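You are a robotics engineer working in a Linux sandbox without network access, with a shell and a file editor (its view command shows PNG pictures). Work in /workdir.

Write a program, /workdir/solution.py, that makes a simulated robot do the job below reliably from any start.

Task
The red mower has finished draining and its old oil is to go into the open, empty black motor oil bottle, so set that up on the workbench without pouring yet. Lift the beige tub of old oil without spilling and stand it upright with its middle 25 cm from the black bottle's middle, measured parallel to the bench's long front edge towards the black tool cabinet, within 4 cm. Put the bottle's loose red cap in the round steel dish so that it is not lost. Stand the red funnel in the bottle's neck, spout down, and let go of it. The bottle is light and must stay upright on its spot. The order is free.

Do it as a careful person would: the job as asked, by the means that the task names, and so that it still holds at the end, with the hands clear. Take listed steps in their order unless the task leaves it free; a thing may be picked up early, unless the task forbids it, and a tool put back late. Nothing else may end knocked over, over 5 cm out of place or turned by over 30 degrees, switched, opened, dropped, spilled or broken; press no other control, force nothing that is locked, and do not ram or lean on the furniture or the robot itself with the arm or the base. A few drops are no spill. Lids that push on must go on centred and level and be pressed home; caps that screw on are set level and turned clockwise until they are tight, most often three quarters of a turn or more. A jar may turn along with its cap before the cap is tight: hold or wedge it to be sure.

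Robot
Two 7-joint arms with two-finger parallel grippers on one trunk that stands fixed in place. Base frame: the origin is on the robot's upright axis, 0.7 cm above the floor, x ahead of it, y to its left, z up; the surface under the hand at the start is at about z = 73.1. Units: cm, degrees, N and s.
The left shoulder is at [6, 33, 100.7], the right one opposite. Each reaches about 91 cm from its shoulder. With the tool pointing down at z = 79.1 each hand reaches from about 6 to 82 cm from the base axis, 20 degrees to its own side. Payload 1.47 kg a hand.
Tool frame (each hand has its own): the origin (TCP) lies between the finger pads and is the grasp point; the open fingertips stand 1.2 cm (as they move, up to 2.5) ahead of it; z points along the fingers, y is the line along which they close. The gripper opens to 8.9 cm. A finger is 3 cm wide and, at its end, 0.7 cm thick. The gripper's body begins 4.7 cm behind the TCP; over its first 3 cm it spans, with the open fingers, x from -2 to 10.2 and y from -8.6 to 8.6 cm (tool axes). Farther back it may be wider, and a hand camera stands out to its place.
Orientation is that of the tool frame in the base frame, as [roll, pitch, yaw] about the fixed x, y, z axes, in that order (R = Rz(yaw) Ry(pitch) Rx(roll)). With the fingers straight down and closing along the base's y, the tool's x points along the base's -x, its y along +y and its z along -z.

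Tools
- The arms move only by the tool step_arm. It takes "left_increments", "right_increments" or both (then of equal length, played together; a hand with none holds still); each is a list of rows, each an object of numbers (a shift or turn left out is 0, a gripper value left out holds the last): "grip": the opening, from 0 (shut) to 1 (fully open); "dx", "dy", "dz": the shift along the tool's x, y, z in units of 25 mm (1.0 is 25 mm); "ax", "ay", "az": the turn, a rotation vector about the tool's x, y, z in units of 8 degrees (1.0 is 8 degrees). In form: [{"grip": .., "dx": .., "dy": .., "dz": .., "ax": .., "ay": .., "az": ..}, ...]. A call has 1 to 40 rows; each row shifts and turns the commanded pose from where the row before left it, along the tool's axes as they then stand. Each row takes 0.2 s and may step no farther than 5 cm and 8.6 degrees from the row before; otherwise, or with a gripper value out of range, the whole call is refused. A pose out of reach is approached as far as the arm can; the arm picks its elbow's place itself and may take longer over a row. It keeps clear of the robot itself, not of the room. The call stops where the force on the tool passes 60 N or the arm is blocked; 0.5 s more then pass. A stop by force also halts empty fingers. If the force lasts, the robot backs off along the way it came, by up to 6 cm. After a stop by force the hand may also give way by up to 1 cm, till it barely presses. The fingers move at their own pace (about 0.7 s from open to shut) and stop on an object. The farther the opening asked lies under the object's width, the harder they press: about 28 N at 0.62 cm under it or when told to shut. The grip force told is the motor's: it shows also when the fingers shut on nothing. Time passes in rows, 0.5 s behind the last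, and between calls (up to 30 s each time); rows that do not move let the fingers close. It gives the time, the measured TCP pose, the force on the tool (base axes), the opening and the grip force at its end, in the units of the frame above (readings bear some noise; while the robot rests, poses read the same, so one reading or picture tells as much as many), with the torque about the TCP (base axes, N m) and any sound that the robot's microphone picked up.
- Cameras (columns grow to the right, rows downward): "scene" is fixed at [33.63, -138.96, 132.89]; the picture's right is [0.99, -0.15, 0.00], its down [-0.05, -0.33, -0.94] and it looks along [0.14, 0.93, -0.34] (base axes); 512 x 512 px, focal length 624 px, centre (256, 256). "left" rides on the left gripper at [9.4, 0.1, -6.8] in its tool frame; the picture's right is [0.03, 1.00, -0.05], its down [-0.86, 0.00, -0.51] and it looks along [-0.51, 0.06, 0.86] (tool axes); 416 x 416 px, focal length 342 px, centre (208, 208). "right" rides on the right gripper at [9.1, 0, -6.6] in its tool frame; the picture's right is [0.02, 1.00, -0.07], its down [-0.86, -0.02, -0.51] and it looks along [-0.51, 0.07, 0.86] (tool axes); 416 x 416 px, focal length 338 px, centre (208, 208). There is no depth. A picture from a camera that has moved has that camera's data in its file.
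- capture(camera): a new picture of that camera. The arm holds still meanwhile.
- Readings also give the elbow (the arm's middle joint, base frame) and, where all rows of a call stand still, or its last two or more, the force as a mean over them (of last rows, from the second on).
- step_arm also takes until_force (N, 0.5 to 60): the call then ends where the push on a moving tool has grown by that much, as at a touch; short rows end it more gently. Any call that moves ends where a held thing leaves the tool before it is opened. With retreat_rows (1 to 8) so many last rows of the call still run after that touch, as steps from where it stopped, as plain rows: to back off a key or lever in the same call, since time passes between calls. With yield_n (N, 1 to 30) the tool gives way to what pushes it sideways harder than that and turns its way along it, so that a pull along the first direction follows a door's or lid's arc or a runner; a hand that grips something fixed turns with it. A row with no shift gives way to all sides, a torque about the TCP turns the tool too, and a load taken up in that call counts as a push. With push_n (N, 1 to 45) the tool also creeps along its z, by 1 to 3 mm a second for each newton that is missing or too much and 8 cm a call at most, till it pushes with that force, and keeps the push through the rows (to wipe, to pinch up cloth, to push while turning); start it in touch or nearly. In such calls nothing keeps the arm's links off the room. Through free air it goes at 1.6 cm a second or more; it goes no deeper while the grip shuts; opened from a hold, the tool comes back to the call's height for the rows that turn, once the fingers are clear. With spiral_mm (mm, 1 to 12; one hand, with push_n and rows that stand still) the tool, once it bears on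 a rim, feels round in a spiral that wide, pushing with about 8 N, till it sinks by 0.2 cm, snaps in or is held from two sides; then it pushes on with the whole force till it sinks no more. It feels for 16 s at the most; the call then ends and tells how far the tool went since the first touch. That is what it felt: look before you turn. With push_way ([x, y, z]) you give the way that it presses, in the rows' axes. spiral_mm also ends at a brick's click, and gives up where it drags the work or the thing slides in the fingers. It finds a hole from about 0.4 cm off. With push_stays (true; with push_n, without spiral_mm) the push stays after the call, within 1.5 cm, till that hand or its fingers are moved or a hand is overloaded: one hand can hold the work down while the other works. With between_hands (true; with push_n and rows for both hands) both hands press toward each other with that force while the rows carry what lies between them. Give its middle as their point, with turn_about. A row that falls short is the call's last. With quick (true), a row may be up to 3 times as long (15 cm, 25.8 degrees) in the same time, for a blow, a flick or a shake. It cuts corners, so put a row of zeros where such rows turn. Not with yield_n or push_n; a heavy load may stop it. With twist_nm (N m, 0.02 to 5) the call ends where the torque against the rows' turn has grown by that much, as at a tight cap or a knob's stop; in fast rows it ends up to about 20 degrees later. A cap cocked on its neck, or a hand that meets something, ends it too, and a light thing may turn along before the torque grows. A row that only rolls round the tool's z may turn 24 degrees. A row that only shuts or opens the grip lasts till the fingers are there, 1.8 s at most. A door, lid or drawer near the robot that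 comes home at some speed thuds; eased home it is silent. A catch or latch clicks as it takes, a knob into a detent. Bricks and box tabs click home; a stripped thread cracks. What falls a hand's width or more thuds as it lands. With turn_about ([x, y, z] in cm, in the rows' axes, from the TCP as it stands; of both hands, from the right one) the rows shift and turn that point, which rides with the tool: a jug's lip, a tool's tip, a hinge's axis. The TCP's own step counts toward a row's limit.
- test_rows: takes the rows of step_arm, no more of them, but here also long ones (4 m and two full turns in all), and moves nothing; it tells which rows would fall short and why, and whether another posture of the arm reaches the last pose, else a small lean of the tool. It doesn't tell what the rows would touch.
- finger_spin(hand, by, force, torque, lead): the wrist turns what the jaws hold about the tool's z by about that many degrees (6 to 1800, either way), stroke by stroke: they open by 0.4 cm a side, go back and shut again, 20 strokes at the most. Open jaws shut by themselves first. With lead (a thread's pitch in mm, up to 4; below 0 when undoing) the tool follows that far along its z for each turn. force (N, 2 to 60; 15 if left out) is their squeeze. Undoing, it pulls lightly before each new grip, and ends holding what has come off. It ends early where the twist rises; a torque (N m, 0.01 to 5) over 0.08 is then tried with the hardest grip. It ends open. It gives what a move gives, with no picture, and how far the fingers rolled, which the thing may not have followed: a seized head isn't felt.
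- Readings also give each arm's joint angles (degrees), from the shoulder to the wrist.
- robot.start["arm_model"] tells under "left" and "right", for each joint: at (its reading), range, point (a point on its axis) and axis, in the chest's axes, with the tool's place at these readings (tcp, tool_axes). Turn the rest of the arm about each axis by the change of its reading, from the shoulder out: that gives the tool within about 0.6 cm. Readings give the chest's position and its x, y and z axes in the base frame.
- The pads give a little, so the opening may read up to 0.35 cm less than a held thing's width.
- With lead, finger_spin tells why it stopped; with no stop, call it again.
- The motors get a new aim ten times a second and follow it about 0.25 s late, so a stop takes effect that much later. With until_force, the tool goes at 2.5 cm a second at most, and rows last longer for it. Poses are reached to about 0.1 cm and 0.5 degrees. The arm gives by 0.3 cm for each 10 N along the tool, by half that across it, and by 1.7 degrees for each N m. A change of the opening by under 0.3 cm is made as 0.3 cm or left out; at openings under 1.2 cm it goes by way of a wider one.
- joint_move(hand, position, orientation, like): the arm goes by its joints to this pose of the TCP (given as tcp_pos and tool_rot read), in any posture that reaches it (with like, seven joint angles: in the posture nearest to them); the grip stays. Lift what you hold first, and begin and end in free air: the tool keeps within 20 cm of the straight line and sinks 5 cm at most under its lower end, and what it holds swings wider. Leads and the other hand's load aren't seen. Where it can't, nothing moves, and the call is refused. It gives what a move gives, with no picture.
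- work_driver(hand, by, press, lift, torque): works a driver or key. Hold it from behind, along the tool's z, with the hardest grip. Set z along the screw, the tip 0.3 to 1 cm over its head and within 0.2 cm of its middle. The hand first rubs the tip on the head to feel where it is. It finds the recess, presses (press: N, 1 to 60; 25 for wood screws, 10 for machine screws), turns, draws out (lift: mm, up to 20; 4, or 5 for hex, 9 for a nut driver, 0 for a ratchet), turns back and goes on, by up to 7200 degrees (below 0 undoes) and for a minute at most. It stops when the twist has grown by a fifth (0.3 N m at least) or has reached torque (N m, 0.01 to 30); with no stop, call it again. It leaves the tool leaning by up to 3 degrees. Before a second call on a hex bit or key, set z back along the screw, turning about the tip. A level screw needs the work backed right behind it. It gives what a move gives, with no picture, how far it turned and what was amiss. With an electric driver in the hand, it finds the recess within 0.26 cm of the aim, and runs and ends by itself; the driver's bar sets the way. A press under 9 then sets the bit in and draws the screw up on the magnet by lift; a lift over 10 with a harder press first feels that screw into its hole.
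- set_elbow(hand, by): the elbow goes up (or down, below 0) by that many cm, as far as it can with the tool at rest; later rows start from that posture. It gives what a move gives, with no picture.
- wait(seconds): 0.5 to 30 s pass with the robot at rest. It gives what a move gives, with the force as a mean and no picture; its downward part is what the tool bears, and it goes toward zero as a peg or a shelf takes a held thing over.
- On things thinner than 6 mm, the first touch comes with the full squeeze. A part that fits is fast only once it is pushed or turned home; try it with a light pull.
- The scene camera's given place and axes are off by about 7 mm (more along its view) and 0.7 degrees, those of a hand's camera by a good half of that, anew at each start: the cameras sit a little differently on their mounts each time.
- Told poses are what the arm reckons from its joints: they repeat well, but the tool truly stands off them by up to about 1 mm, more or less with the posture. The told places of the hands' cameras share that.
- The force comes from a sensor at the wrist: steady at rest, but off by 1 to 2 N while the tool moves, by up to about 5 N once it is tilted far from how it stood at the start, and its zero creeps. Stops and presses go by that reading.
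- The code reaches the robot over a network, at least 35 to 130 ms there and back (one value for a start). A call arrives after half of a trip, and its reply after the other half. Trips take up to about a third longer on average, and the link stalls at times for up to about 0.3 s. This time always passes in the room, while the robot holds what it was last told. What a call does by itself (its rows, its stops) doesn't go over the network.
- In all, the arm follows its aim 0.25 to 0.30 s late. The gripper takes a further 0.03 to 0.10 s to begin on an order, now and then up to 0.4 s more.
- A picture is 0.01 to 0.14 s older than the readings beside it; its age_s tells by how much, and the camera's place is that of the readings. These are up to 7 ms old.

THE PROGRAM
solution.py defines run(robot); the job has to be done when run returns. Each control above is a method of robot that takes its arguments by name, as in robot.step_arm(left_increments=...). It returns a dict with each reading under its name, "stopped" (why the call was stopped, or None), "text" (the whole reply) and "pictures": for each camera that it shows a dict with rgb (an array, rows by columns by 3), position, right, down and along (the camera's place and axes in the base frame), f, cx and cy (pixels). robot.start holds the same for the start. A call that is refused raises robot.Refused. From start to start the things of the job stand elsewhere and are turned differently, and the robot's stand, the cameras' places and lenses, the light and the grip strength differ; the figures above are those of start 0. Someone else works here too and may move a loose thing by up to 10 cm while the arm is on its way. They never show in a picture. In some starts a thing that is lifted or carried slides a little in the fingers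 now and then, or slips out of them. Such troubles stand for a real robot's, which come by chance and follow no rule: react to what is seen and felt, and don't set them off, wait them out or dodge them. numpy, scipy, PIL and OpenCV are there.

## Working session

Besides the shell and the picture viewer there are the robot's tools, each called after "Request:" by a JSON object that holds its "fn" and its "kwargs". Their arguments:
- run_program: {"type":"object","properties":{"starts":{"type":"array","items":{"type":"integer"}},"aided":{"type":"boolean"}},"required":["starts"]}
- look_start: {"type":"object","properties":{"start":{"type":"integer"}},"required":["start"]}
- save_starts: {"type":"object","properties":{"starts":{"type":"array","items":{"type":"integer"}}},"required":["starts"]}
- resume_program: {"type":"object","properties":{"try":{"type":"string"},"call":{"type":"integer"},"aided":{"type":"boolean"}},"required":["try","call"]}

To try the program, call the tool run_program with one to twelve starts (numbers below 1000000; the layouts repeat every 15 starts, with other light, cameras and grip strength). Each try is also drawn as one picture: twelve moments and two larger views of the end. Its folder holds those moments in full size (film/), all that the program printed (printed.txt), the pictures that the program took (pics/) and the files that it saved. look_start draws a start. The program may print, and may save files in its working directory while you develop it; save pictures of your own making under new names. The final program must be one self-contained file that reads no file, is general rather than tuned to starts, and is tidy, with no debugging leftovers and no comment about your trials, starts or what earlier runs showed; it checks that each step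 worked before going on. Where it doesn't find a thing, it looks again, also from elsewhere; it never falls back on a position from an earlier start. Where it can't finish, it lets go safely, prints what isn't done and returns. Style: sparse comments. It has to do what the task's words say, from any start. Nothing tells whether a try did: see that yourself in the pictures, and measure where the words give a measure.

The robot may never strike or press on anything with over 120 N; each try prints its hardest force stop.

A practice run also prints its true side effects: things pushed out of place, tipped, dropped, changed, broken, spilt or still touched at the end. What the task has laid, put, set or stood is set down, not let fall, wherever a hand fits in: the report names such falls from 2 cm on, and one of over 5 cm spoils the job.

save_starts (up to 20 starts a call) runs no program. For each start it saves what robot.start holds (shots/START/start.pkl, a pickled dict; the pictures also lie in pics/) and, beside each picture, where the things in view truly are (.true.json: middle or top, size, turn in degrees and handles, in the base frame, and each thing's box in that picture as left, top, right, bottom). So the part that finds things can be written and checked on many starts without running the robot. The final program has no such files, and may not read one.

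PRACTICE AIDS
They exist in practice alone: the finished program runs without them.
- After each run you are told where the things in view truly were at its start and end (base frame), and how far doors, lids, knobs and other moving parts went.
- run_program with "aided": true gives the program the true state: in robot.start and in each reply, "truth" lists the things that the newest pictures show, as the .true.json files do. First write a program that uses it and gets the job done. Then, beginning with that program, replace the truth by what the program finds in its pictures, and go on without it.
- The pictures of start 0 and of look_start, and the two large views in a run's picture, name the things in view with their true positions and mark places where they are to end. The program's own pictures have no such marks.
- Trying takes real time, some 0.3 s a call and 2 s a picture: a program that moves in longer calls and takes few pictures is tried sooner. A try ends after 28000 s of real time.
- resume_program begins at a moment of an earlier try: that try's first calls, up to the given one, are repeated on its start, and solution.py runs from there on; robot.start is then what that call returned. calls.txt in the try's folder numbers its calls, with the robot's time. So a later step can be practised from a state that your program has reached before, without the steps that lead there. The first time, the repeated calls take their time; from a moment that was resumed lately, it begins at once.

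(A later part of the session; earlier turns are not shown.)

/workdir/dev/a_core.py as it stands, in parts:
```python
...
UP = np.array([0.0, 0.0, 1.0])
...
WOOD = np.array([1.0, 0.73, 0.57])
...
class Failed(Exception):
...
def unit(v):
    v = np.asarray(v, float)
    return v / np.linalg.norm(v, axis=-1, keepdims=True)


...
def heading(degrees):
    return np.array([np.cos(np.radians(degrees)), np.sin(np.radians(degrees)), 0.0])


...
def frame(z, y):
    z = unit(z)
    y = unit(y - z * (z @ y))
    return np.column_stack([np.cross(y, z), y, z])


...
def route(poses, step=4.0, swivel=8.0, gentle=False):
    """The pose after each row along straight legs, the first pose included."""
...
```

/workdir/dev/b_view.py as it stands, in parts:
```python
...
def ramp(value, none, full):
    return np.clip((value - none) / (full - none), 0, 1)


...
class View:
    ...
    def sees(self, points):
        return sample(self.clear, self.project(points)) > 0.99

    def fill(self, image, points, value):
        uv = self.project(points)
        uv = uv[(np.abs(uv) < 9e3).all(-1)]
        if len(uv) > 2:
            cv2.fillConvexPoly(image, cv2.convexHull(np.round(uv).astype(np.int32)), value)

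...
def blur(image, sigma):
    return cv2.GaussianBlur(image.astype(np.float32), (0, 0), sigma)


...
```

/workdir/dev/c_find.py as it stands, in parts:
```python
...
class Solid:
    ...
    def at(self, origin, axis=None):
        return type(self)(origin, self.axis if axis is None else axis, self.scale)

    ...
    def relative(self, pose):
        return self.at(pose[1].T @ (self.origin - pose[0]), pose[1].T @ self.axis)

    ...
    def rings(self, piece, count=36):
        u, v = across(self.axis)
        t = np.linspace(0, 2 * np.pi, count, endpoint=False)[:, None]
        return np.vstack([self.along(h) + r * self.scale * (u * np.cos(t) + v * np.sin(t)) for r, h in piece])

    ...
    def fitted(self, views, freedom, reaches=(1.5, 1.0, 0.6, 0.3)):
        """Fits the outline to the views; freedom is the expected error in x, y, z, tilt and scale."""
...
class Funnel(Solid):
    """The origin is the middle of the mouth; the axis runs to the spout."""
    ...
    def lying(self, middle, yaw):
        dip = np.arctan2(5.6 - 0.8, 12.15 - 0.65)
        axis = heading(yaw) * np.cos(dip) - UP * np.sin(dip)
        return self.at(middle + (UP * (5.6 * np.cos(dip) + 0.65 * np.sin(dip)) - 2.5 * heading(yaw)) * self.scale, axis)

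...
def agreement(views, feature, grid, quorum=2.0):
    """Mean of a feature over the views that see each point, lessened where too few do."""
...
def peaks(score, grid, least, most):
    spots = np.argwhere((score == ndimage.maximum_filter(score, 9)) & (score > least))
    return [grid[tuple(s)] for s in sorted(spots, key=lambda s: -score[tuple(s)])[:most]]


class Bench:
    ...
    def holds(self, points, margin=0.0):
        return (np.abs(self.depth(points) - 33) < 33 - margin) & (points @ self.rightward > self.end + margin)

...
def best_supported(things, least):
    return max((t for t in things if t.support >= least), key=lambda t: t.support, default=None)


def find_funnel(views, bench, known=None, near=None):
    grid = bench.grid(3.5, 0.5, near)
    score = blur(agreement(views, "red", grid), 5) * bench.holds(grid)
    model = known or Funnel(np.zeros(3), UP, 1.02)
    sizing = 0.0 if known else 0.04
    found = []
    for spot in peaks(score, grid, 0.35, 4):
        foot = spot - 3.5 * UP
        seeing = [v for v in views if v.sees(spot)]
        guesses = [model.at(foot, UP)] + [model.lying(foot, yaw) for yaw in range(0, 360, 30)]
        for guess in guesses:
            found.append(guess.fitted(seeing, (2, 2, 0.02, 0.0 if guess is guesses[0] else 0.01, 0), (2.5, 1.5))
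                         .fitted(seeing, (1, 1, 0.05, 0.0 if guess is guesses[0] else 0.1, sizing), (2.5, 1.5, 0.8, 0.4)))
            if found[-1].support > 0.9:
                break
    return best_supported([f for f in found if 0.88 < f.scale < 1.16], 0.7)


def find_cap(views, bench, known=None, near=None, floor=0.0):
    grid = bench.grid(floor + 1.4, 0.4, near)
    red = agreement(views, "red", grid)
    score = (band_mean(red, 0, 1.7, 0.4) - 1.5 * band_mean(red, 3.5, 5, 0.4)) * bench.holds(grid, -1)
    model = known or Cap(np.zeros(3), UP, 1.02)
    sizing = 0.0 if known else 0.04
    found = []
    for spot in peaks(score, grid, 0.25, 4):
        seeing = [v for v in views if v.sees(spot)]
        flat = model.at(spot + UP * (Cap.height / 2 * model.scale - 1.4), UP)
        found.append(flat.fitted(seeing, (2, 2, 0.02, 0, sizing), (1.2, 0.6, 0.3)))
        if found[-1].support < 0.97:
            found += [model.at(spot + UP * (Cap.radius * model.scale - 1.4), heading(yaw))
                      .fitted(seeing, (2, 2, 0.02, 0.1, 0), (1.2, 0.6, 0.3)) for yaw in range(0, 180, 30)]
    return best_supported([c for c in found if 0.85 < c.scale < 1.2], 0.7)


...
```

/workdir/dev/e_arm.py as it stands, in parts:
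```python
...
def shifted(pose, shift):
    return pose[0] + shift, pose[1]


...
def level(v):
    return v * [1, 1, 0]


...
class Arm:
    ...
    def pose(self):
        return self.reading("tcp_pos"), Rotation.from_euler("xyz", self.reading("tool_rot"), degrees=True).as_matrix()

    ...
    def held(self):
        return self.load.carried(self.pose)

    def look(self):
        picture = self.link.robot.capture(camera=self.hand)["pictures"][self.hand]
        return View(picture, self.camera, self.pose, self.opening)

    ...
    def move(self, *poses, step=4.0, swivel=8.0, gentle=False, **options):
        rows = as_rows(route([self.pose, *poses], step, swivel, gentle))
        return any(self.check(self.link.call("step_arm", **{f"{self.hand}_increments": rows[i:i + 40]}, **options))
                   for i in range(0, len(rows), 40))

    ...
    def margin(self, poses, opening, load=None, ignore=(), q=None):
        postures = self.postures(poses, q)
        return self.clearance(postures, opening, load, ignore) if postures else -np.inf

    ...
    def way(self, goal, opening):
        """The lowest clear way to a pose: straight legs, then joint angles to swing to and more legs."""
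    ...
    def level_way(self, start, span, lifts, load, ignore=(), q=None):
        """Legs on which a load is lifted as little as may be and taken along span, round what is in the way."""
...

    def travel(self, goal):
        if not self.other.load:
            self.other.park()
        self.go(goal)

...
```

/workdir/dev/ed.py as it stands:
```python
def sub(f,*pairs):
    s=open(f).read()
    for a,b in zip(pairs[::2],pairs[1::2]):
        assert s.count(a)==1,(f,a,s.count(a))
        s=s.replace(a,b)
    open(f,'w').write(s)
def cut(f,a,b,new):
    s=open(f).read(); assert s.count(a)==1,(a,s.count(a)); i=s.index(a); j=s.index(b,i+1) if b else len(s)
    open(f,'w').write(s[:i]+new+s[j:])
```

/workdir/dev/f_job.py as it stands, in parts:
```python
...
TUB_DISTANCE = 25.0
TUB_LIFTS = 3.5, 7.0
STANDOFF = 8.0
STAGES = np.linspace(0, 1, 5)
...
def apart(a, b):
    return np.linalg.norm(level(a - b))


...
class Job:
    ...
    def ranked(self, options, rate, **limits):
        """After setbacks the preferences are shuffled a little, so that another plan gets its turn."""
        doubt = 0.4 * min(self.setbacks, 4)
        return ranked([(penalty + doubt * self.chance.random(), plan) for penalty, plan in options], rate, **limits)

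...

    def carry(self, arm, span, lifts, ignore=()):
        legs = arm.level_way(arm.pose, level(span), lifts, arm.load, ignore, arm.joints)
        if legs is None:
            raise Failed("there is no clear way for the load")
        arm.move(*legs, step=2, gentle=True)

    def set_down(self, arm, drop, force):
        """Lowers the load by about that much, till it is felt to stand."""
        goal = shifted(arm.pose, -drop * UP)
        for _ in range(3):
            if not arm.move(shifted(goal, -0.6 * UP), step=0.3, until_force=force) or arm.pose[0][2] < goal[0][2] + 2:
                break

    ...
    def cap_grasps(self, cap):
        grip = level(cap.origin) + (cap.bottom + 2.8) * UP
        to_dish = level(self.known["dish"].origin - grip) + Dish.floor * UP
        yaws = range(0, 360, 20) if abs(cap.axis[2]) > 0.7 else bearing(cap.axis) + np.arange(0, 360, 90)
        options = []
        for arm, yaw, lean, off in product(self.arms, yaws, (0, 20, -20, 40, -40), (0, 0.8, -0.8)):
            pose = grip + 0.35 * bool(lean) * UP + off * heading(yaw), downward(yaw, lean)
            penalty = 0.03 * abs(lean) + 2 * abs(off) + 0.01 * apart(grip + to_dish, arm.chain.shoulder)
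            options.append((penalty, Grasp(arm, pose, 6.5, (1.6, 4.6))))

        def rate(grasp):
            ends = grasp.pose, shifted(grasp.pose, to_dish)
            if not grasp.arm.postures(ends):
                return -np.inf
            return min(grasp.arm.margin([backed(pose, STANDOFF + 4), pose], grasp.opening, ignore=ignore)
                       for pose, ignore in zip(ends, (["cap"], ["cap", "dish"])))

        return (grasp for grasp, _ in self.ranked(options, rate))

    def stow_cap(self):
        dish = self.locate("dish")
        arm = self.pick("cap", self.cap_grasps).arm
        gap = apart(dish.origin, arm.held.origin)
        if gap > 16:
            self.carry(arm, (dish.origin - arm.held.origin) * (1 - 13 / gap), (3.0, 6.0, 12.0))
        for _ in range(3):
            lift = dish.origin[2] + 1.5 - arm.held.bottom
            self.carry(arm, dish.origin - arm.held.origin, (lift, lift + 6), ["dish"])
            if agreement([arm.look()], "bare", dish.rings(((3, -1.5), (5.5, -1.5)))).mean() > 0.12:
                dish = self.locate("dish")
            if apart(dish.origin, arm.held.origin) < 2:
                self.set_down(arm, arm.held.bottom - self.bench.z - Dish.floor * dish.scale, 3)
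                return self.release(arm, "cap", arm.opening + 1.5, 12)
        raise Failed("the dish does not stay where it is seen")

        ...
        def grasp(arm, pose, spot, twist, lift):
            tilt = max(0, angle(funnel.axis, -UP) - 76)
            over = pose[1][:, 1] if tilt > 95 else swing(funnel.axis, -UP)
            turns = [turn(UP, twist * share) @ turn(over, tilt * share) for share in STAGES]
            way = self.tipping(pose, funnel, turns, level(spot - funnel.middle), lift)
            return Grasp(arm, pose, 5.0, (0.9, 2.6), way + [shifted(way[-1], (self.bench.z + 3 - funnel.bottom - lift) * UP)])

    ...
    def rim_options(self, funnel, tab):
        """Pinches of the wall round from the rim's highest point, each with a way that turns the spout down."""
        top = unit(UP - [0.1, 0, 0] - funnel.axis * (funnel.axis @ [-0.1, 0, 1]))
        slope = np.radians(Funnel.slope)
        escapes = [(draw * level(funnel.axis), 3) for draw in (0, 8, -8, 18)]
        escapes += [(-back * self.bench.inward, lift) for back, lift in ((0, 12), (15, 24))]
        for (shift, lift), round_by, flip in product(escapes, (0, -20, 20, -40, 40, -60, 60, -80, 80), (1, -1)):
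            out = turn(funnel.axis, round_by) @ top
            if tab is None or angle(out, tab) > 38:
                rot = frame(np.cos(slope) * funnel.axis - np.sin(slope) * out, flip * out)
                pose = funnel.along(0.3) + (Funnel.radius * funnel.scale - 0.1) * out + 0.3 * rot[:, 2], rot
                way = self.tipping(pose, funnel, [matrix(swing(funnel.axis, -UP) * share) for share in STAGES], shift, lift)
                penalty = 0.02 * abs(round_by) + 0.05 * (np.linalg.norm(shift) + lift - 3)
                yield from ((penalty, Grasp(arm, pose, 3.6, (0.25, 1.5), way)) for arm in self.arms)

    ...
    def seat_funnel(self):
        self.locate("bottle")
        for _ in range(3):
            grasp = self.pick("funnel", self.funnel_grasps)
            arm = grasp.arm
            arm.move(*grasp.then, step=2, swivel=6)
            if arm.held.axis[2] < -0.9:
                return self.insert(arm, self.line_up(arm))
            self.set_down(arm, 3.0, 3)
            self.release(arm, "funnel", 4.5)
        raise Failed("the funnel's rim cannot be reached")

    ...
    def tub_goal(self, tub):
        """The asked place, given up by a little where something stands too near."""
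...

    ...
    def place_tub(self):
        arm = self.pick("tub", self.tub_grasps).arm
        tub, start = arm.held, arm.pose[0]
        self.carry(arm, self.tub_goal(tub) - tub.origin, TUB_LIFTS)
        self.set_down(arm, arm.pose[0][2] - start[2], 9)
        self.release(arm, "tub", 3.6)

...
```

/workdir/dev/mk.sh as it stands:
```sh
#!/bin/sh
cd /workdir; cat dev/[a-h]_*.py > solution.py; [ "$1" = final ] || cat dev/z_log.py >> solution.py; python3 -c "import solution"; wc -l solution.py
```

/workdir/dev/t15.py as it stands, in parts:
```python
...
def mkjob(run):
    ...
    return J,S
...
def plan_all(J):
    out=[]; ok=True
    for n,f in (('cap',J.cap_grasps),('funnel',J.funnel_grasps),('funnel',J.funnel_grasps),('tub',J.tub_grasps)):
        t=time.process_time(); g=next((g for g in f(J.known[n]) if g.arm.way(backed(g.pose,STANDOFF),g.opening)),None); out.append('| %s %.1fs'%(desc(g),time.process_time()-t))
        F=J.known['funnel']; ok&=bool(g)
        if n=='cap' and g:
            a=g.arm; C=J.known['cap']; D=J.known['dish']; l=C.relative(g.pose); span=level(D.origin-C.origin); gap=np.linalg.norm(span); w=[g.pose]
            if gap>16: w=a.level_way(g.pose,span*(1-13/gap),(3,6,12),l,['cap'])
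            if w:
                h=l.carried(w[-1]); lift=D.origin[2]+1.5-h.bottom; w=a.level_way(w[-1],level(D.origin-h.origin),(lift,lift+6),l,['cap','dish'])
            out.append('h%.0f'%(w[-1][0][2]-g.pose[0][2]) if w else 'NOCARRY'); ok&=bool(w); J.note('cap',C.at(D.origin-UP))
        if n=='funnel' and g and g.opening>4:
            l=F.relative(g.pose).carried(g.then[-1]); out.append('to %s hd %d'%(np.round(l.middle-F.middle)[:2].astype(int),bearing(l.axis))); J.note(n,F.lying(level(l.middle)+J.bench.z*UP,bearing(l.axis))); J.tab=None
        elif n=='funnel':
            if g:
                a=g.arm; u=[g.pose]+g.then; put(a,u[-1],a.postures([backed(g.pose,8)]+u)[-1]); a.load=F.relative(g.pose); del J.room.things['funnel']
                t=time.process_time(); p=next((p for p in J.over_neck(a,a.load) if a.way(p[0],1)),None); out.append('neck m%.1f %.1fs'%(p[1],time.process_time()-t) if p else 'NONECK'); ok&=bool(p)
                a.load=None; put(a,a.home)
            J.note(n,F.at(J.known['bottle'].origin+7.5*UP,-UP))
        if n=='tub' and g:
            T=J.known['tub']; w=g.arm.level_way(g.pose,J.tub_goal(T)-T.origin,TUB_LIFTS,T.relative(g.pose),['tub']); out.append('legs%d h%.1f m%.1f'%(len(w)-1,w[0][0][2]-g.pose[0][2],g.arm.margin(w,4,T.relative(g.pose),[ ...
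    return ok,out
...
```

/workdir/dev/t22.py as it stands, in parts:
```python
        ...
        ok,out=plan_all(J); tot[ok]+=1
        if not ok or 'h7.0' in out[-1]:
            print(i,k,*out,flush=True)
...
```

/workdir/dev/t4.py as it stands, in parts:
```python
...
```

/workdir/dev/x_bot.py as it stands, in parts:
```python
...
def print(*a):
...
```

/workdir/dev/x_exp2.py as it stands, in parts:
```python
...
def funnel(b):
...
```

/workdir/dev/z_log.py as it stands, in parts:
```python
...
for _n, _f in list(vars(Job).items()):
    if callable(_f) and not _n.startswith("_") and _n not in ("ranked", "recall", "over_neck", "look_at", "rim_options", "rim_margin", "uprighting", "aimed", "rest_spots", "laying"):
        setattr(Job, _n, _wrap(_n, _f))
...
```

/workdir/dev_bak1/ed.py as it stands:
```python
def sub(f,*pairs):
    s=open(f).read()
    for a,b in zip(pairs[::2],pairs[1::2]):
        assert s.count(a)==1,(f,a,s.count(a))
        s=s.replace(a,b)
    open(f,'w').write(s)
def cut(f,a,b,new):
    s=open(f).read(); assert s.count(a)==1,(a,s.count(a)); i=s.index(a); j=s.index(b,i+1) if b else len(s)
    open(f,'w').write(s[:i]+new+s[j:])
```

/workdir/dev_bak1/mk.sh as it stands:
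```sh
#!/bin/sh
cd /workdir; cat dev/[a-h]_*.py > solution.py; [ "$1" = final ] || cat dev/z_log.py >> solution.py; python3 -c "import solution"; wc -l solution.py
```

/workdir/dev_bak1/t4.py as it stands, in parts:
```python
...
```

View /workdir/my/a.png

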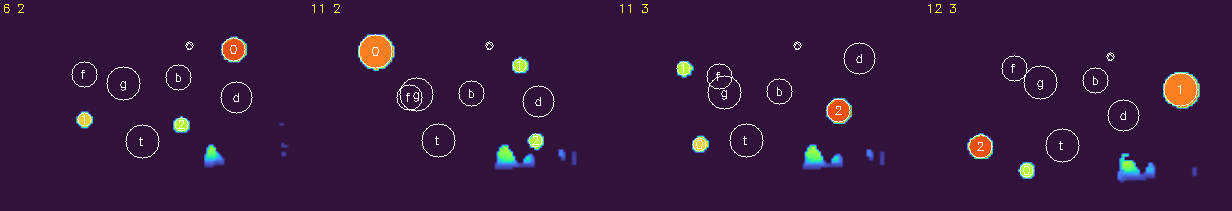

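```bash
cd /workdir/dev && python3 - <<'EOF'
from ed import *
F='f_job.py'
cut(F,'    def carry(self','    def set_down(','')
sub(F,'''(["cap"], ["cap", "dish"])))

        return (grasp for grasp, _ in self.ranked(options, rate))
''','''(["cap"], ["cap", "dish"])))

        return (grasp for grasp, _ in self.ranked(options, rate) if self.cap_way(grasp.arm, grasp.pose, cap))

    def cap_way(self, arm, pose, cap, q=None):
        """Legs that take the cap over the dish, rising to its rim only near it."""
        dish, load = self.known["dish"], cap.relative(pose)
        lifts = dish.origin[2] + 1.5 - cap.bottom + np.array([0, 6, 14, 22])
        legs = arm.level_way(pose, level(dish.origin - cap.origin), lifts, load, ["cap", "dish"], q)
        low = legs and [shifted(p, -2.6 * ramp(apart(p[0], legs[-1][0]), 11, 17) * UP) for p in route(legs, 1.8)]
        return low if low and arm.margin([pose] + low, 4.0, load, ["cap", "dish"], q) > 1 else legs
''')
cut(F,'        gap = apart(dish.origin, arm.held.origin)','            if agreement([arm.look()]','''        for _ in range(3):
            arm.carry(self.cap_way(arm, arm.pose, arm.held, arm.joints))
''')
sub(F,'''        return (grasp for grasp, _ in self.ranked(options, rate)
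                if grasp.arm.level_way(grasp.pose, to_goal, TUB_LIFTS, tub.relative(grasp.pose), ["tub"]))
''','''        return (grasp for grasp, _ in self.ranked(options, rate) if self.tub_way(grasp.arm, grasp.pose, tub))

    def tub_way(self, arm, pose, tub, q=None):
        return arm.level_way(pose, self.tub_goal(tub) - tub.origin, (3.5, 7.0), tub.relative(pose), ["tub"], q)
''','''        tub, start = arm.held, arm.pose[0]
        self.carry(arm, self.tub_goal(tub) - tub.origin, TUB_LIFTS)
        self.set_down(arm, arm.pose[0][2] - start[2], 9)
''','''        height = arm.pose[0][2]
        arm.carry(self.tub_way(arm, arm.pose, arm.held, arm.joints), gentle=True)
        self.set_down(arm, arm.pose[0][2] - height, 9)
''','TUB_LIFTS = 3.5, 7.0\n','')
sub('e_arm.py','    def travel(self, goal):','''    def carry(self, legs, gentle=False):
        if legs is None:
            raise Failed("there is no clear way for the load")
        self.move(*legs, step=2, swivel=6, gentle=gentle)

    def travel(self, goal):''')
sub(F,'arm.move(*grasp.then, step=2, swivel=6)','arm.carry(grasp.then)')
cut('t15.py',"            a=g.arm; C=J.known['cap']","            out.append('h%.0f'","            C=J.known['cap']; D=J.known['dish']; w=J.cap_way(g.arm,g.pose,C)\n")
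sub('t15.py',"w=g.arm.level_way(g.pose,J.tub_goal(T)-T.origin,TUB_LIFTS,T.relative(g.pose),['tub'])","w=J.tub_way(g.arm,g.pose,T)")
sub('t22.py',"'h7.0' in out[-1]","'h7.0' in out[-1] or out[1] not in ('h6','h5')")
EOF
python3 t15.py | cut -c1-150 > ../my/t15.txt & python3 t22.py 4 0; wait; cat ../my/t15.txt
```

```text
6 2 | l yaw-59 lean0 1.1s h20 | r yaw140 lean51 1.4s to [ 2 -5] hd 94 | r yaw-171 lean31 0.2s neck m5.0 0.3s | r yaw-30 lean0 0.2s legs1 h3.5 m3.2
11 2 | l yaw-80 lean0 0.7s h12 | r yaw-20 lean51 0.4s to [ 1 -1] hd -64 | r yaw-158 lean31 0.4s neck m5.0 0.1s | r yaw-50 lean0 0.2s legs1 h3.5 m3.5
[0, 60]
0 | l yaw-80 lean0 0.1s h6 | r yaw-79 lean52 0.9s to [12  4] hd -80 | r yaw-173 lean31 0.3s neck m5.0 0.1s | r yaw109 lean0 0.1s legs1 h3.5 m4.2
1 | r yaw-59 lean0 0.4s h6 | r yaw-119 lean51 1.2s to [15  4] hd -75 | r yaw-168 lean31 0.3s neck m5.0 0.1s | r yaw-50 lean0 0.2s legs1 h3.5 m3.3
2 | l yaw-80 lean0 0.1s h6 | l yaw-160 lean51 1.6s to [12 17] hd -159 | r yaw-71 lean31 0.4s neck m5.0 0.1s | r yaw-50 lean0 0.1s legs1 h3.5 m3.9
3 | l yaw-120 lean0 0.2s h6 | r yaw120 lean52 0.2s to [-2 -1] hd 119 | r yaw-146 lean31 0.3s neck m5.0 0.1s | r yaw-50 lean0 0.1s legs1 h3.5 m2.0
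4 | l yaw-80 lean0 0.1s h6 | r yaw140 lean52 0.5s to [ 18 -16] hd 139 | r yaw-127 lean31 0.3s neck m5.0 0.1s | r yaw-69 lean0 0.2s legs1 h3.5 m3.9
5 | l yaw-80 lean0 0.2s h6 | r yaw79 lean52 0.7s to [ -6 -21] hd 80 | r yaw173 lean31 0.2s neck m5.0 0.1s | r yaw130 lean0 0.2s legs1 h3.5 m5.2
6 | l yaw140 lean19 0.8s h6 | r yaw140 lean51 0.2s to [ 1 -1] hd 139 | r yaw-127 lean31 0.4s neck m5.0 0.1s | r yaw-30 lean0 0.2s legs1 h3.5 m3.2
7 | l yaw-59 lean0 0.1s h6 | r yaw99 lean52 2.2s to [19 -1] hd 100 | r yaw-166 lean31 0.3s neck m5.0 0.1s | r yaw-50 lean0 0.2s legs1 h3.5 m3.4
8 | l yaw-80 lean19 0.6s h6 | r yaw-79 lean51 1.3s to [1 9] hd -80 | r yaw-173 lean31 0.4s neck m5.0 0.1s | r yaw130 lean0 0.1s legs1 h3.5 m5.6
9 | l yaw-80 lean0 0.1s h6 | l yaw-140 lean51 3.7s to [20 13] hd 175 | r yaw-107 lean34 0.7s neck m5.0 0.1s | r yaw-50 lean0 0.2s legs1 h3.5 m3.8
10 | l yaw-59 lean0 0.4s h6 | r yaw-100 lean51 0.4s to [-1  2] hd -99 | r yaw166 lean31 0.4s neck m5.0 0.1s | r yaw-50 lean11 0.7s legs2 h3.5 m3.4
11 | l yaw-80 lean0 0.2s h6 | r yaw140 lean52 0.4s to [1 1] hd 139 | r yaw-127 lean31 0.3s neck m5.0 0.1s | r yaw-50 lean0 0.2s legs1 h3.5 m3.5
12 | l yaw19 lean19 1.1s h6 | r yaw-80 lean51 0.4s to [13 -6] hd -79 | r yaw-173 lean31 0.4s neck m5.0 0.1s | r yaw109 lean0 1.2s legs2 h3.5 m2.2
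13 | l yaw-59 lean0 0.1s h6 | l yaw-159 lean51 1.6s to [22  3] hd -160 | r yaw-71 lean31 0.4s neck m5.0 0.1s | r yaw109 lean0 0.3s legs1 h3.5 m5.9
14 | l yaw-59 lean0 0.1s h6 | r yaw-100 lean51 0.6s to [1 7] hd -99 | r yaw166 lean31 0.4s neck m5.0 0.1s | r yaw89 lean24 1.6s legs1 h3.5 m7.0
```

```bash
cd /workdir/dev && python3 - <<'EOF'
from ed import *
sub('f_job.py','top = unit(UP - [0.1, 0, 0] - funnel.axis * (funnel.axis @ [-0.1, 0, 1]))','top = frame(funnel.axis, UP - [0.01, 0, 0])[:, 1]')
EOF
cat > t23.py <<'EOF'
# synthetic funnels in odd poses
from t15 import *
import copy
rng=np.random.default_rng(0); res=[]
for run in RUNS[:10]:
    J,S=mkjob(run); K=J.known['funnel']; B=J.bench
    for k in range(5):
        c=K.origin+rng.normal(0,3,3)+[14,-5,0]; el=rng.uniform(-85,85)
        F=K.at(c,heading(rng.random()*360)*np.cos(np.radians(el))+UP*np.sin(np.radians(el))); F=F.at(F.origin+(B.z+rng.uniform(0,1.5)-F.bottom)*UP)
        W=[v for v in S if v.sees(F.rings(F.cover)).all()]; W=[W[i] for i in rng.permutation(len(W))[:2]]; U=[]
        if len(W)<2: continue
        for v in W:
            u=copy.copy(v); u.__dict__={k:x for k,x in v.__dict__.items() if not isinstance(getattr(View,k,None),cached_property)}; u.rgb=v.rgb.copy()
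            u.fill(u.rgb,K.rings(K.cover),tuple(map(float,WOOD*90/v.camera.gain)))
            for p in F.pieces: u.fill(u.rgb,F.rings(p),(150,45,45))
            U.append(u)
        t=time.process_time(); f=find_funnel(U,B,K,F.middle+rng.normal(0,4,3))
        res.append((int(el),'-' if not f else '%.1f/%.1f s%.2f'%(np.linalg.norm(f.origin-F.origin),np.linalg.norm(f.tip-F.tip),f.support),'%.1fs'%(time.process_time()-t)))
for r in sorted(res): print(*r,end=' | ')
EOF
python3 t23.py
```

```text
-82 - 0.2s | -72 - 0.3s | -69 - 0.2s | -61 - 0.2s | -61 - 0.4s | -55 - 0.2s | -53 - 0.3s | -53 - 0.3s | -53 - 0.4s | -52 - 0.2s | -51 - 0.2s | -51 - 0.5s | -48 - 0.2s | -40 - 0.5s | -30 1.6/0.3 s0.77 0.2s | -29 - 0.5s | -27 - 0.2s | -27 - 0.3s | -24 0.6/0.5 s0.75 0.2s | -23 0.8/1.6 s0.78 0.2s | -17 0.8/0.1 s0.85 0.2s | -12 - 0.4s | -11 1.2/0.3 s0.83 0.2s | -4 - 0.3s | -3 - 0.5s | 5 - 0.2s | 14 - 0.4s | 19 - 0.2s | 21 - 0.2s | 25 - 0.2s | 25 - 0.3s | 28 - 0.2s | 29 - 0.2s | 33 - 0.2s | 36 - 0.3s | 37 - 0.2s | 38 - 0.3s | 38 - 0.5s | 39 - 0.2s | 42 - 0.4s | 52 - 0.2s | 54 - 0.2s | 58 - 0.2s | 59 - 0.2s | 67 - 0.2s | 67 - 0.3s | 75 - 0.2s | 76 - 0.2s | 80 - 0.2s | 
```

```bash
cd /workdir/dev && python3 - <<'EOF'
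from ed import *
cut('c_find.py','def find_funnel(','def find_cap(','''def find_funnel(views, bench, known=None, near=None):
    """Tries it mouth down, then on its side, then leaning on something in any way."""
    grid = bench.grid(4.0, 0.5, near)
    score = blur(agreement(views, "red", grid), 5) * bench.holds(grid)
    model = known or Funnel(np.zeros(3), UP, 1.02)
    sizing = 0.0 if known else 0.04

    def guesses(spot):
        foot = spot - 4.0 * UP
        yield model.at(foot, UP), 0.04, 0.0
        for yaw in range(0, 360, 30):
            yield model.lying(foot, yaw), 0.05, 0.1
        for rise, yaw in product((0.3, -1.5, 1.5, -0.3) if known else (), range(0, 360, 45)):
            axis = unit(heading(yaw) + rise * UP)
            yield model.at(spot + (1.5 - 3 * axis[2]) * UP - 3 * axis, axis), 3.0, 0.6

    found = []
    for spot in peaks(score, grid, 0.35, 4):
        seeing = [v for v in views if v.sees(spot)]
        for guess, height, tilt in guesses(spot) if len(seeing) > 1 else ():
            if best_supported(found, 0.87):
                break
            fit = (guess.fitted(seeing, (2, 2, height / 2, tilt ** 2, 0), (2.5, 1.5))
                   .fitted(seeing, (1, 1, height, tilt, sizing), (2.5, 1.5, 0.8, 0.4)))
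            if 0.88 < fit.scale < 1.16 and -1 < fit.bottom - bench.z < 6:
                found.append(fit)
    return best_supported(found, 0.68)


''')
EOF
python3 t23.py; python3 t4.py 2>&1 | tail -18 | cut -c1-220
```

```text
-82 0.1/0.5 s1.00 0.3s | -72 0.1/0.1 s1.00 0.4s | -69 0.1/0.3 s0.94 0.3s | -61 0.1/0.2 s0.88 0.4s | -61 0.3/0.3 s1.00 0.4s | -55 0.1/0.3 s1.00 0.4s | -53 0.0/0.1 s1.00 0.3s | -53 0.1/0.1 s0.98 0.3s | -53 0.4/0.3 s0.79 0.7s | -52 0.1/0.5 s0.94 0.3s | -51 0.0/0.3 s0.98 0.4s | -51 0.1/0.1 s1.00 0.3s | -48 0.1/0.1 s1.00 0.3s | -40 0.4/0.4 s1.00 0.2s | -30 0.0/0.3 s1.00 0.3s | -29 0.1/0.1 s1.00 0.3s | -27 0.1/0.1 s0.99 0.2s | -27 0.2/0.2 s0.99 0.3s | -24 0.3/0.1 s0.96 0.4s | -23 0.4/0.1 s1.00 0.4s | -17 0.3/0.3 s1.00 0.2s | -12 - 0.7s | -11 0.7/0.1 s0.99 0.3s | -4 0.2/0.2 s0.89 0.2s | -3 0.3/0.1 s0.97 0.6s | 5 0.1/0.1 s0.91 0.3s | 14 0.1/0.4 s0.87 0.2s | 19 0.1/0.2 s0.98 0.2s | 21 1.2/0.2 s0.92 0.3s | 25 0.1/0.3 s0.95 0.2s | 25 0.3/0.3 s1.00 0.3s | 28 0.1/0.4 s0.93 0.3s | 29 0.1/0.7 s0.88 0.2s | 33 1.1/0.2 s0.90 0.2s | 36 0.1/0.4 s0.97 0.3s | 37 0.1/0.4 s0.97 0.2s | 38 0.1/0.2 s1.00 0.2s | 38 0.4/0.6 s1.00 0.2s | 39 0.1/0.3 s0.97 0.2s | 42 0.1/0.2 s0.98 0.2s | 52 0.2/0.2 s1.00 0.3s | 54 0.3/0.7 s1.00 0.3s | 58 0.2/0.6 s0.98 0.3s | 59 0.1/0.1 s1.00 0.2s | 67 0.2/0.2 s0.97 0.2s | 67 0.5/0.5 s1.00 0.2s | 75 0.2/0.1 s1.00 0.3s | 76 0.1/0.3 s0.96 0.2s | 80 0.2/0.2 s0.93 0.4s | start0 yaw 0.0 front 0.1 end 4.1 | nel [-1  2  0] 1.00 s0.91 0.1s | lid [0 1 0] 1.00 s0.98 0.3s | tub [ 0  2 -1] 1.00 s0.88 0.2s | ish [ 3 -2  0] 1.01 s0.48 0.6s | tle [  0   1 -13] 0.99 s0.97 0.3s | 
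start1 yaw -0.25 front 0.1 end 4.2 | nel [-1  1  3] 1.01 s0.93 0.1s | lid [0 0 3] 0.98 s0.98 0.2s | tub [-1  0  3] 1.00 s0.85 0.2s | ish [ 2 -2  3] 1.00 s0.52 0.5s | tle [ -1   0 -10] 1.00 s0.98 0.3s | 
start2 yaw -0.25 front 0.5 end 4.2 | nel [0 1 0] 1.00 s0.94 0.1s | lid [-1  0  0] 0.97 s1.00 0.3s | tub [ 0  0 -1] 1.01 s0.85 0.2s | ish [-1 -4  1] 1.01 s0.52 0.5s | tle [  0  -2 -13] 0.99 s0.81 0.4s | 
start3 yaw 0.25 front 0.0 end 4.2 | nel [1 1 2] 1.00 s0.89 0.1s | lid [2 0 0] 1.00 s0.99 0.3s | tub [1 0 1] 1.00 s0.79 0.2s | ish [ 4 -4  2] 1.02 s0.47 0.5s | tle [  2   0 -11] 1.00 s0.86 0.4s | 
start4 yaw -0.5 front 0.1 end 4.1 | nel [ 0  0 -1] 1.01 s0.86 1.3s | lid [0 1 0] 0.98 s0.98 0.2s | tub [ 1  0 -1] 1.01 s0.80 0.2s | ish [ 2 -2  0] 1.01 s0.54 0.6s | tle [  1   1 -13] 1.00 s1.00 0.3s | 
start5 yaw 0.25 front 0.3 end 4.1 | nel [ 0 -1  1] 1.00 s0.90 0.1s | lid [ 0 -1  0] 0.97 s0.99 0.3s | tub [1 0 0] 1.00 s0.88 0.2s | ish [ 2 -3  1] 1.00 s0.51 0.5s | tle [  0  -1 -12] 1.00 s0.93 0.3s | 
start6 yaw 0.0 front 0.2 end 4.1 | nel [0 0 1] 1.00 s0.91 0.1s | lid [0 0 0] 0.97 s0.98 0.2s | tub [0 1 1] 1.01 s0.87 0.2s | ish [6 2 1] 1.01 s0.52 0.5s | tle [  1   1 -12] 1.00 s0.85 0.3s | 
start7 yaw 0.0 front 0.3 end 4.4 | nel [-1  0 -2] 1.01 s0.89 0.1s | lid [-1  1 -2] 0.97 s1.00 0.3s | tub [ 0  0 -2] 1.01 s0.87 0.2s | ish [ 0 -2  1] 1.07 s0.55 0.5s | tle [  1  -1 -16] 1.00 s0.80 0.3s | 
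start8 yaw -0.5 front 0.3 end 4.1 | nel [-1  1  1] 1.00 s0.92 0.1s | lid [-2  0  1] 0.98 s0.96 0.1s | tub [-2  1  1] 1.01 s0.92 0.2s | ish [ 0 -1  1] 1.01 s0.49 0.5s | tle [  0   1 -11] 1.00 s0.95 0.4s | 
start9 yaw 0.5 front 0.3 end 3.8 | nel [1 0 2] 1.01 s0.88 0.1s | lid [1 0 3] 0.96 s0.95 0.3s | tub [-1  1  3] 1.00 s0.90 0.2s | ish [ 2 -2  2] 1.01 s0.51 0.5s | tle [  0   0 -10] 1.00 s0.90 0.4s | 
start10 yaw -0.25 front 0.5 end 4.5 | nel [-1  0  0] 0.99 s0.88 0.1s | lid [ 0  0 -1] 0.96 s1.00 0.4s | tub [ 0  0 -2] 1.02 s0.90 0.2s | ish [-4 -2 -1] 0.98 s0.47 0.5s | tle [  0   0 -13] 0.99 s0.97 0.3s | 
start11 yaw 0.5 front 0.1 end 4.3 | nel [0 1 0] 0.99 s0.94 0.1s | lid [ 0  0 -1] 0.97 s0.99 0.1s | tub [ 1  1 -1] 1.01 s0.91 0.2s | ish [ 2 -4  1] 1.04 s0.57 0.5s | tle [  0   1 -13] 0.99 s0.90 0.4s | 
start12 yaw -0.25 front 0.6 end 3.9 | nel [-2  0  1] 1.00 s0.90 0.1s | lid [-1 -1  1] 0.96 s0.93 0.2s | tub [ 0 -1 -1] 1.01 s0.87 0.2s | ish [ 1 -3  1] 1.01 s0.51 0.5s | tle [  0  -1 -13] 0.99 s0.92 0.2s | 
start13 yaw -0.25 front 0.4 end 4.2 | nel [ 0 -1 -1] 1.00 s0.92 0.1s | lid [ 0  0 -1] 0.97 s1.00 0.2s | tub [ 0  0 -1] 1.01 s0.90 0.2s | ish [ 2 -5  1] 1.04 s0.50 0.5s | tle [  0   0 -13] 1.00 s0.87 0.4s | 
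start14 yaw 0.0 front 0.2 end 4.2 | nel [-1  1 -1] 1.01 s0.92 0.1s | lid [ 0  0 -1] 0.97 s0.97 0.2s | tub [ 0  0 -2] 1.01 s0.84 0.2s | ish [ 2 -3  1] 1.04 s0.49 0.5s | tle [  0   0 -14] 0.99 s0.98 0.2s | 
```

```bash
cd /workdir/dev && sed -i 's/"ranked", "recall"/"ranked", "tipping", "spout_holds", "cap_way", "tub_way", "tub_goal", "funnel_grasps", "recall"/' z_log.py && sh mk.sh
```

```text
1696 solution.py
```

Request:
{"fn": "run_program", "kwargs": {"starts": [12,8,9,10,11,13,14], "aided": true}}

```text
start 12: the program ran to its end; ended at 260 s after 151 calls; force stops 0; side effects: none; picture: runs/013_start12/film.png
truly, at the start (base frame, cm): funnel middle [35.2, -14.4, 79.9], turned 8.0 degrees; motor oil bottle middle [44.1, 6.0, 84.7], turned -88.0 degrees; jack stand middle [90.4, 23.0, 85.8], turned -108.0 degrees; lid middle [33.6, 12.5, 74.9], turned -84.0 degrees; steel parts dish middle [54.4, 27.6, 75.9], turned 91.0 degrees; plastic tub middle [74.1, -9.0, 78.1], turned -91.0 degrees; workbench top top [61.8, -23.4, 73.9], turned -88.0 degrees; lid middle [57.1, -3.6, 88.7], turned -144.0 degrees
truly, at the end (base frame, cm): funnel middle [44.9, 6.5, 96.0], turned 32.0 degrees; motor oil bottle middle [44.1, 6.0, 84.7], turned -88.0 degrees; jack stand middle [90.4, 23.0, 85.8], turned -108.0 degrees; lid middle [54.8, 27.4, 76.3], turned -84.0 degrees; steel parts dish middle [54.4, 27.6, 75.9], turned 91.0 degrees; plastic tub middle [44.9, -19.1, 78.1], turned -90.0 degrees; workbench top top [61.8, -23.4, 73.9], turned -88.0 degrees; lid middle [49.7, 47.6, 88.7], turned 121.0 degrees; chain lube can middle [49.7, 47.6, 81.7], turned 121.0 degrees
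truly, parts that move: red mower rear right wheel turns from 0 (shut) to 360 (open) degrees: -0 at the start, -0 to -0 on the way, -0 at the end; red mower front right wheel turns from 0 (shut) to 360 (open) degrees: -0 at the start, -0 to -0 on the way, -0 at the end; jack stand release lever turns from 0 (shut) to 48 (open) degrees: -0 at the start, -0 to -0 on the way, -0 at the end; jack stand post slides from 0 (shut) to 129 (open) mm: 25.3 at the start, 25.3 to 25.3 on the way, 25.3 at the end; red mower crankshaft hub turns from 0 (shut) to 360 (open) degrees: -0 at the start, -0 to -0 on the way, -0 at the end

start 8: the program ran to its end; ended at 285 s after 154 calls; force stops 0; side effects: none; picture: runs/013_start8/film.png
truly, at the start (base frame, cm): funnel middle [39.1, -26.6, 80.6], turned 157.0 degrees; motor oil bottle middle [49.0, 1.3, 85.4], turned -88.0 degrees; jack stand middle [86.7, 17.9, 86.4], turned -108.0 degrees; lid middle [31.1, 7.6, 75.6], turned -94.0 degrees; steel parts dish middle [32.3, 37.6, 76.5], turned -161.0 degrees; plastic tub middle [71.0, -15.9, 78.8], turned -97.0 degrees; workbench top top [57.6, -28.5, 74.5], turned -88.0 degrees; paint can middle [52.8, 31.5, 82.2], turned -15.0 degrees
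truly, at the end (base frame, cm): funnel middle [48.1, 1.6, 96.7], turned 166.0 degrees; motor oil bottle middle [49.0, 1.3, 85.4], turned -88.0 degrees; jack stand middle [86.7, 17.9, 86.4], turned -108.0 degrees; lid middle [32.4, 37.6, 76.9], turned -94.0 degrees; steel parts dish middle [32.3, 37.6, 76.5], turned -161.0 degrees; plastic tub middle [49.4, -23.8, 78.8], turned -97.0 degrees; workbench top top [57.6, -28.5, 74.5], turned -88.0 degrees
truly, parts that move: red mower rear right wheel turns from 0 (shut) to 360 (open) degrees: -0 at the start, -0 to -0 on the way, -0 at the end; jack stand post slides from 0 (shut) to 129 (open) mm: 25.4 at the start, 25.4 to 25.4 on the way, 25.4 at the end; jack stand release lever turns from 0 (shut) to 48 (open) degrees: -0 at the start, -0 to -0 on the way, -0 at the end; red mower front right wheel turns from 0 (shut) to 360 (open) degrees: -0 at the start, -0 to -0 on the way, -0 at the end; red mower crankshaft hub turns from 0 (shut) to 360 (open) degrees: -0 at the start, -0 to -0 on the way, -0 at the end

start 9: the program ran to its end; ended at 255 s after 147 calls; force stops 0; side effects: none; picture: runs/013_start9/film.png
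truly, at the start (base frame, cm): funnel middle [27.2, -34.8, 80.4], turned -79.0 degrees; motor oil bottle middle [54.2, 9.2, 85.2], turned -89.0 degrees; jack stand middle [83.7, 24.4, 86.2], turned -109.0 degrees; lid middle [28.3, 14.0, 75.3], turned -87.0 degrees; steel parts dish middle [36.9, 2.9, 76.3], turned 25.0 degrees; plastic tub middle [69.3, -8.5, 78.8], turned -104.0 degrees; workbench top top [54.6, -21.9, 74.3], turned -89.0 degrees; lid middle [40.8, -49.5, 91.1], turned 131.0 degrees; spray can middle [40.8, -49.5, 83.0], turned 131.0 degrees
truly, at the end (base frame, cm): funnel middle [55.1, 9.1, 96.4], turned -8.0 degrees; motor oil bottle middle [54.2, 9.2, 85.2], turned -89.0 degrees; jack stand middle [83.7, 24.4, 86.2], turned -109.0 degrees; lid middle [37.4, 2.7, 76.7], turned -87.0 degrees; steel parts dish middle [36.9, 2.9, 76.3], turned 25.0 degrees; plastic tub middle [54.4, -16.3, 78.8], turned -103.0 degrees; workbench top top [54.6, -21.9, 74.3], turned -89.0 degrees; lid middle [40.8, -49.5, 91.1], turned 131.0 degrees; lid middle [49.7, 32.4, 89.2], turned -96.0 degrees; spray can middle [40.8, -49.5, 83.0], turned 131.0 degrees; red mower rear right wheel middle [83.1, 30.8, 115.9], turned to 0.0 degrees (shut 0.0, open 360.0)
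truly, parts that move: red mower rear right wheel turns from 0 (shut) to 360 (open) degrees: 0 at the start, 0 to 0 on the way, 0 at the end; red mower front right wheel turns from 0 (shut) to 360 (open) degrees: 0 at the start, 0 to 0 on the way, 0 at the end; jack stand post slides from 0 (shut) to 129 (open) mm: 25.4 at the start, 25.4 to 25.4 on the way, 25.4 at the end; jack stand release lever turns from 0 (shut) to 48 (open) degrees: -0 at the start, -0 to -0 on the way, -0 at the end; red mower crankshaft hub turns from 0 (shut) to 360 (open) degrees: -0 at the start, -0 to -0 on the way, -0 at the end

start 10: the program ran to its end; ended at 245 s after 142 calls; force stops 0; side effects: none; picture: runs/013_start10/film.png
truly, at the start (base frame, cm): funnel middle [61.1, -26.7, 81.9], turned -55.0 degrees; motor oil bottle middle [53.2, -1.3, 86.8], turned -84.0 degrees; jack stand middle [96.2, 18.7, 87.9], turned -104.0 degrees; lid middle [40.2, 4.7, 76.7], turned -84.0 degrees; steel parts dish middle [63.9, 26.6, 77.7], turned 129.0 degrees; plastic tub middle [83.9, -16.7, 80.2], turned -101.0 degrees; workbench top top [70.1, -30.9, 75.6], turned -84.0 degrees
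truly, at the end (base frame, cm): funnel middle [54.0, -0.7, 98.3], turned 36.0 degrees; motor oil bottle middle [53.2, -1.3, 86.8], turned -84.0 degrees; jack stand middle [96.2, 18.7, 87.9], turned -104.0 degrees; lid middle [64.3, 26.7, 78.1], turned -84.0 degrees; steel parts dish middle [63.9, 26.6, 77.7], turned 129.0 degrees; plastic tub middle [55.7, -26.3, 80.2], turned -103.0 degrees; workbench top top [70.1, -30.9, 75.6], turned -84.0 degrees
truly, parts that move: red mower rear right wheel turns from 0 (shut) to 360 (open) degrees: -0 at the start, -0 to -0 on the way, -0 at the end; jack stand release lever turns from 0 (shut) to 48 (open) degrees: -0 at the start, -0 to -0 on the way, -0 at the end; jack stand post slides from 0 (shut) to 132 (open) mm: 26 at the start, 26 to 26 on the way, 26 at the end; red mower trailing shield turns from 0 (shut) to 80 (open) degrees: -0 at the start, -0 to -0 on the way, -0 at the end; red mower front right wheel turns from 0 (shut) to 360 (open) degrees: -0 at the start, -0 to -0 on the way, -0 at the end; red mower crankshaft hub turns from 0 (shut) to 360 (open) degrees: 0 at the start, 0 to 0 on the way, 0 at the end

start 11: the program ran to its end; ended at 240 s after 143 calls; force stops 0; side effects: none; picture: runs/013_start11/film.png
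truly, at the start (base frame, cm): funnel middle [37.4, -8.7, 81.5], turned 92.0 degrees; motor oil bottle middle [55.4, 1.8, 86.4], turned -89.0 degrees; jack stand middle [86.0, 20.2, 87.5], turned -109.0 degrees; lid middle [28.5, 10.1, 76.3], turned -90.0 degrees; steel parts dish middle [45.3, 35.2, 77.3], turned -171.0 degrees; plastic tub middle [71.4, -13.2, 79.8], turned -95.0 degrees; workbench top top [56.2, -27.3, 75.2], turned -89.0 degrees
truly, at the end (base frame, cm): funnel middle [56.3, 1.9, 97.9], turned 3.0 degrees; motor oil bottle middle [55.4, 1.8, 86.4], turned -89.0 degrees; jack stand middle [86.0, 20.2, 87.5], turned -109.0 degrees; lid middle [45.6, 35.4, 77.7], turned -90.0 degrees; steel parts dish middle [45.3, 35.2, 77.3], turned -171.0 degrees; plastic tub middle [56.0, -23.2, 79.8], turned -96.0 degrees; paint can middle [42.1, -44.4, 83.1], turned 170.0 degrees; lid middle [65.4, 34.8, 90.5], turned -125.0 degrees
truly, parts that move: red mower rear right wheel turns from 0 (shut) to 360 (open) degrees: -0 at the start, -0 to -0 on the way, -0 at the end; jack stand post slides from 0 (shut) to 132 (open) mm: 26 at the start, 26 to 26 on the way, 26 at the end; jack stand release lever turns from 0 (shut) to 48 (open) degrees: -0 at the start, -0 to -0 on the way, -0 at the end; red mower front right wheel turns from 0 (shut) to 360 (open) degrees: -0 at the start, -0 to -0 on the way, -0 at the end

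start 13: the program ran to its end; ended at 317 s after 188 calls; force stops 0; side effects: none; picture: runs/013_start13/film.png
truly, at the start (base frame, cm): funnel middle [31.7, -21.3, 82.9], turned -44.0 degrees; motor oil bottle middle [61.6, 15.2, 87.8], turned -83.0 degrees; jack stand middle [85.5, 32.7, 88.9], turned -103.0 degrees; lid middle [29.7, 17.7, 77.7], turned -83.0 degrees; steel parts dish middle [41.7, 47.9, 78.7], turned 142.0 degrees; plastic tub middle [73.1, -1.9, 81.0], turned -95.0 degrees; workbench top top [60.3, -17.3, 76.6], turned -83.0 degrees
truly, at the end (base frame, cm): funnel middle [62.5, 14.7, 99.4], turned -32.0 degrees; motor oil bottle middle [61.6, 15.2, 87.8], turned -84.0 degrees; jack stand middle [85.5, 32.7, 88.9], turned -103.0 degrees; lid middle [42.1, 48.0, 79.1], turned -92.0 degrees; steel parts dish middle [41.7, 47.9, 78.7], turned 142.0 degrees; plastic tub middle [64.4, -9.7, 81.0], turned -95.0 degrees; workbench top top [60.3, -17.3, 76.6], turned -83.0 degrees; lid middle [50.4, -37.9, 91.9], turned 22.0 degrees; chain lube can middle [50.4, -37.9, 84.7], turned 22.0 degrees; red mower rear right wheel middle [84.3, 39.2, 119.3], turned to -0.0 degrees (shut 0.0, open 360.0)
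truly, parts that move: red mower rear right wheel turns from 0 (shut) to 360 (open) degrees: -0 at the start, -0 to -0 on the way, -0 at the end; jack stand post slides from 0 (shut) to 132 (open) mm: 26 at the start, 26 to 26 on the way, 26 at the end; jack stand release lever turns from 0 (shut) to 48 (open) degrees: -0 at the start, -0 to -0 on the way, -0 at the end; red mower front right wheel turns from 0 (shut) to 360 (open) degrees: -0 at the start, -0 to -0 on the way, -0 at the end; red mower crankshaft hub turns from 0 (shut) to 360 (open) degrees: 0 at the start, 0 to 0 on the way, 0 at the end

start 14: the program ran to its end; ended at 249 s after 141 calls; force stops 0; side effects: none; picture: runs/013_start14/film.png
truly, at the start (base frame, cm): funnel middle [54.0, -34.1, 83.2], turned -152.0 degrees; motor oil bottle middle [57.9, 7.5, 88.1], turned -88.0 degrees; jack stand middle [98.5, 24.0, 89.2], turned -108.0 degrees; lid middle [41.9, 12.7, 78.0], turned -92.0 degrees; steel parts dish middle [49.8, 28.8, 79.0], turned 89.0 degrees; plastic tub middle [82.5, -9.1, 81.5], turned -103.0 degrees; workbench top top [69.3, -23.9, 76.9], turned -88.0 degrees
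truly, at the end (base frame, cm): funnel middle [57.4, 8.5, 99.6], turned 124.0 degrees; motor oil bottle middle [58.0, 7.6, 88.1], turned -87.0 degrees; jack stand middle [98.5, 24.0, 89.2], turned -108.0 degrees; lid middle [50.0, 29.1, 79.4], turned -92.0 degrees; steel parts dish middle [49.8, 28.8, 79.0], turned 89.0 degrees; plastic tub middle [58.8, -16.9, 81.5], turned -97.0 degrees; workbench top top [69.3, -23.9, 76.9], turned -88.0 degrees; lid middle [70.5, 35.6, 92.2], turned -61.0 degrees
truly, parts that move: jack stand release lever turns from 0 (shut) to 48 (open) degrees: -0 at the start, -0 to -0 on the way, -0 at the end; jack stand post slides from 0 (shut) to 132 (open) mm: 26 at the start, 26 to 26 on the way, 26 at the end; red mower rear right wheel turns from 0 (shut) to 360 (open) degrees: -0 at the start, -0 to -0 on the way, -0 at the end; red mower front right wheel turns from 0 (shut) to 360 (open) degrees: -0 at the start, -0 to -0 on the way, -0 at the end; red mower crankshaft hub turns from 0 (shut) to 360 (open) degrees: 0 at the start, 0 to 0 on the way, 0 at the end
```

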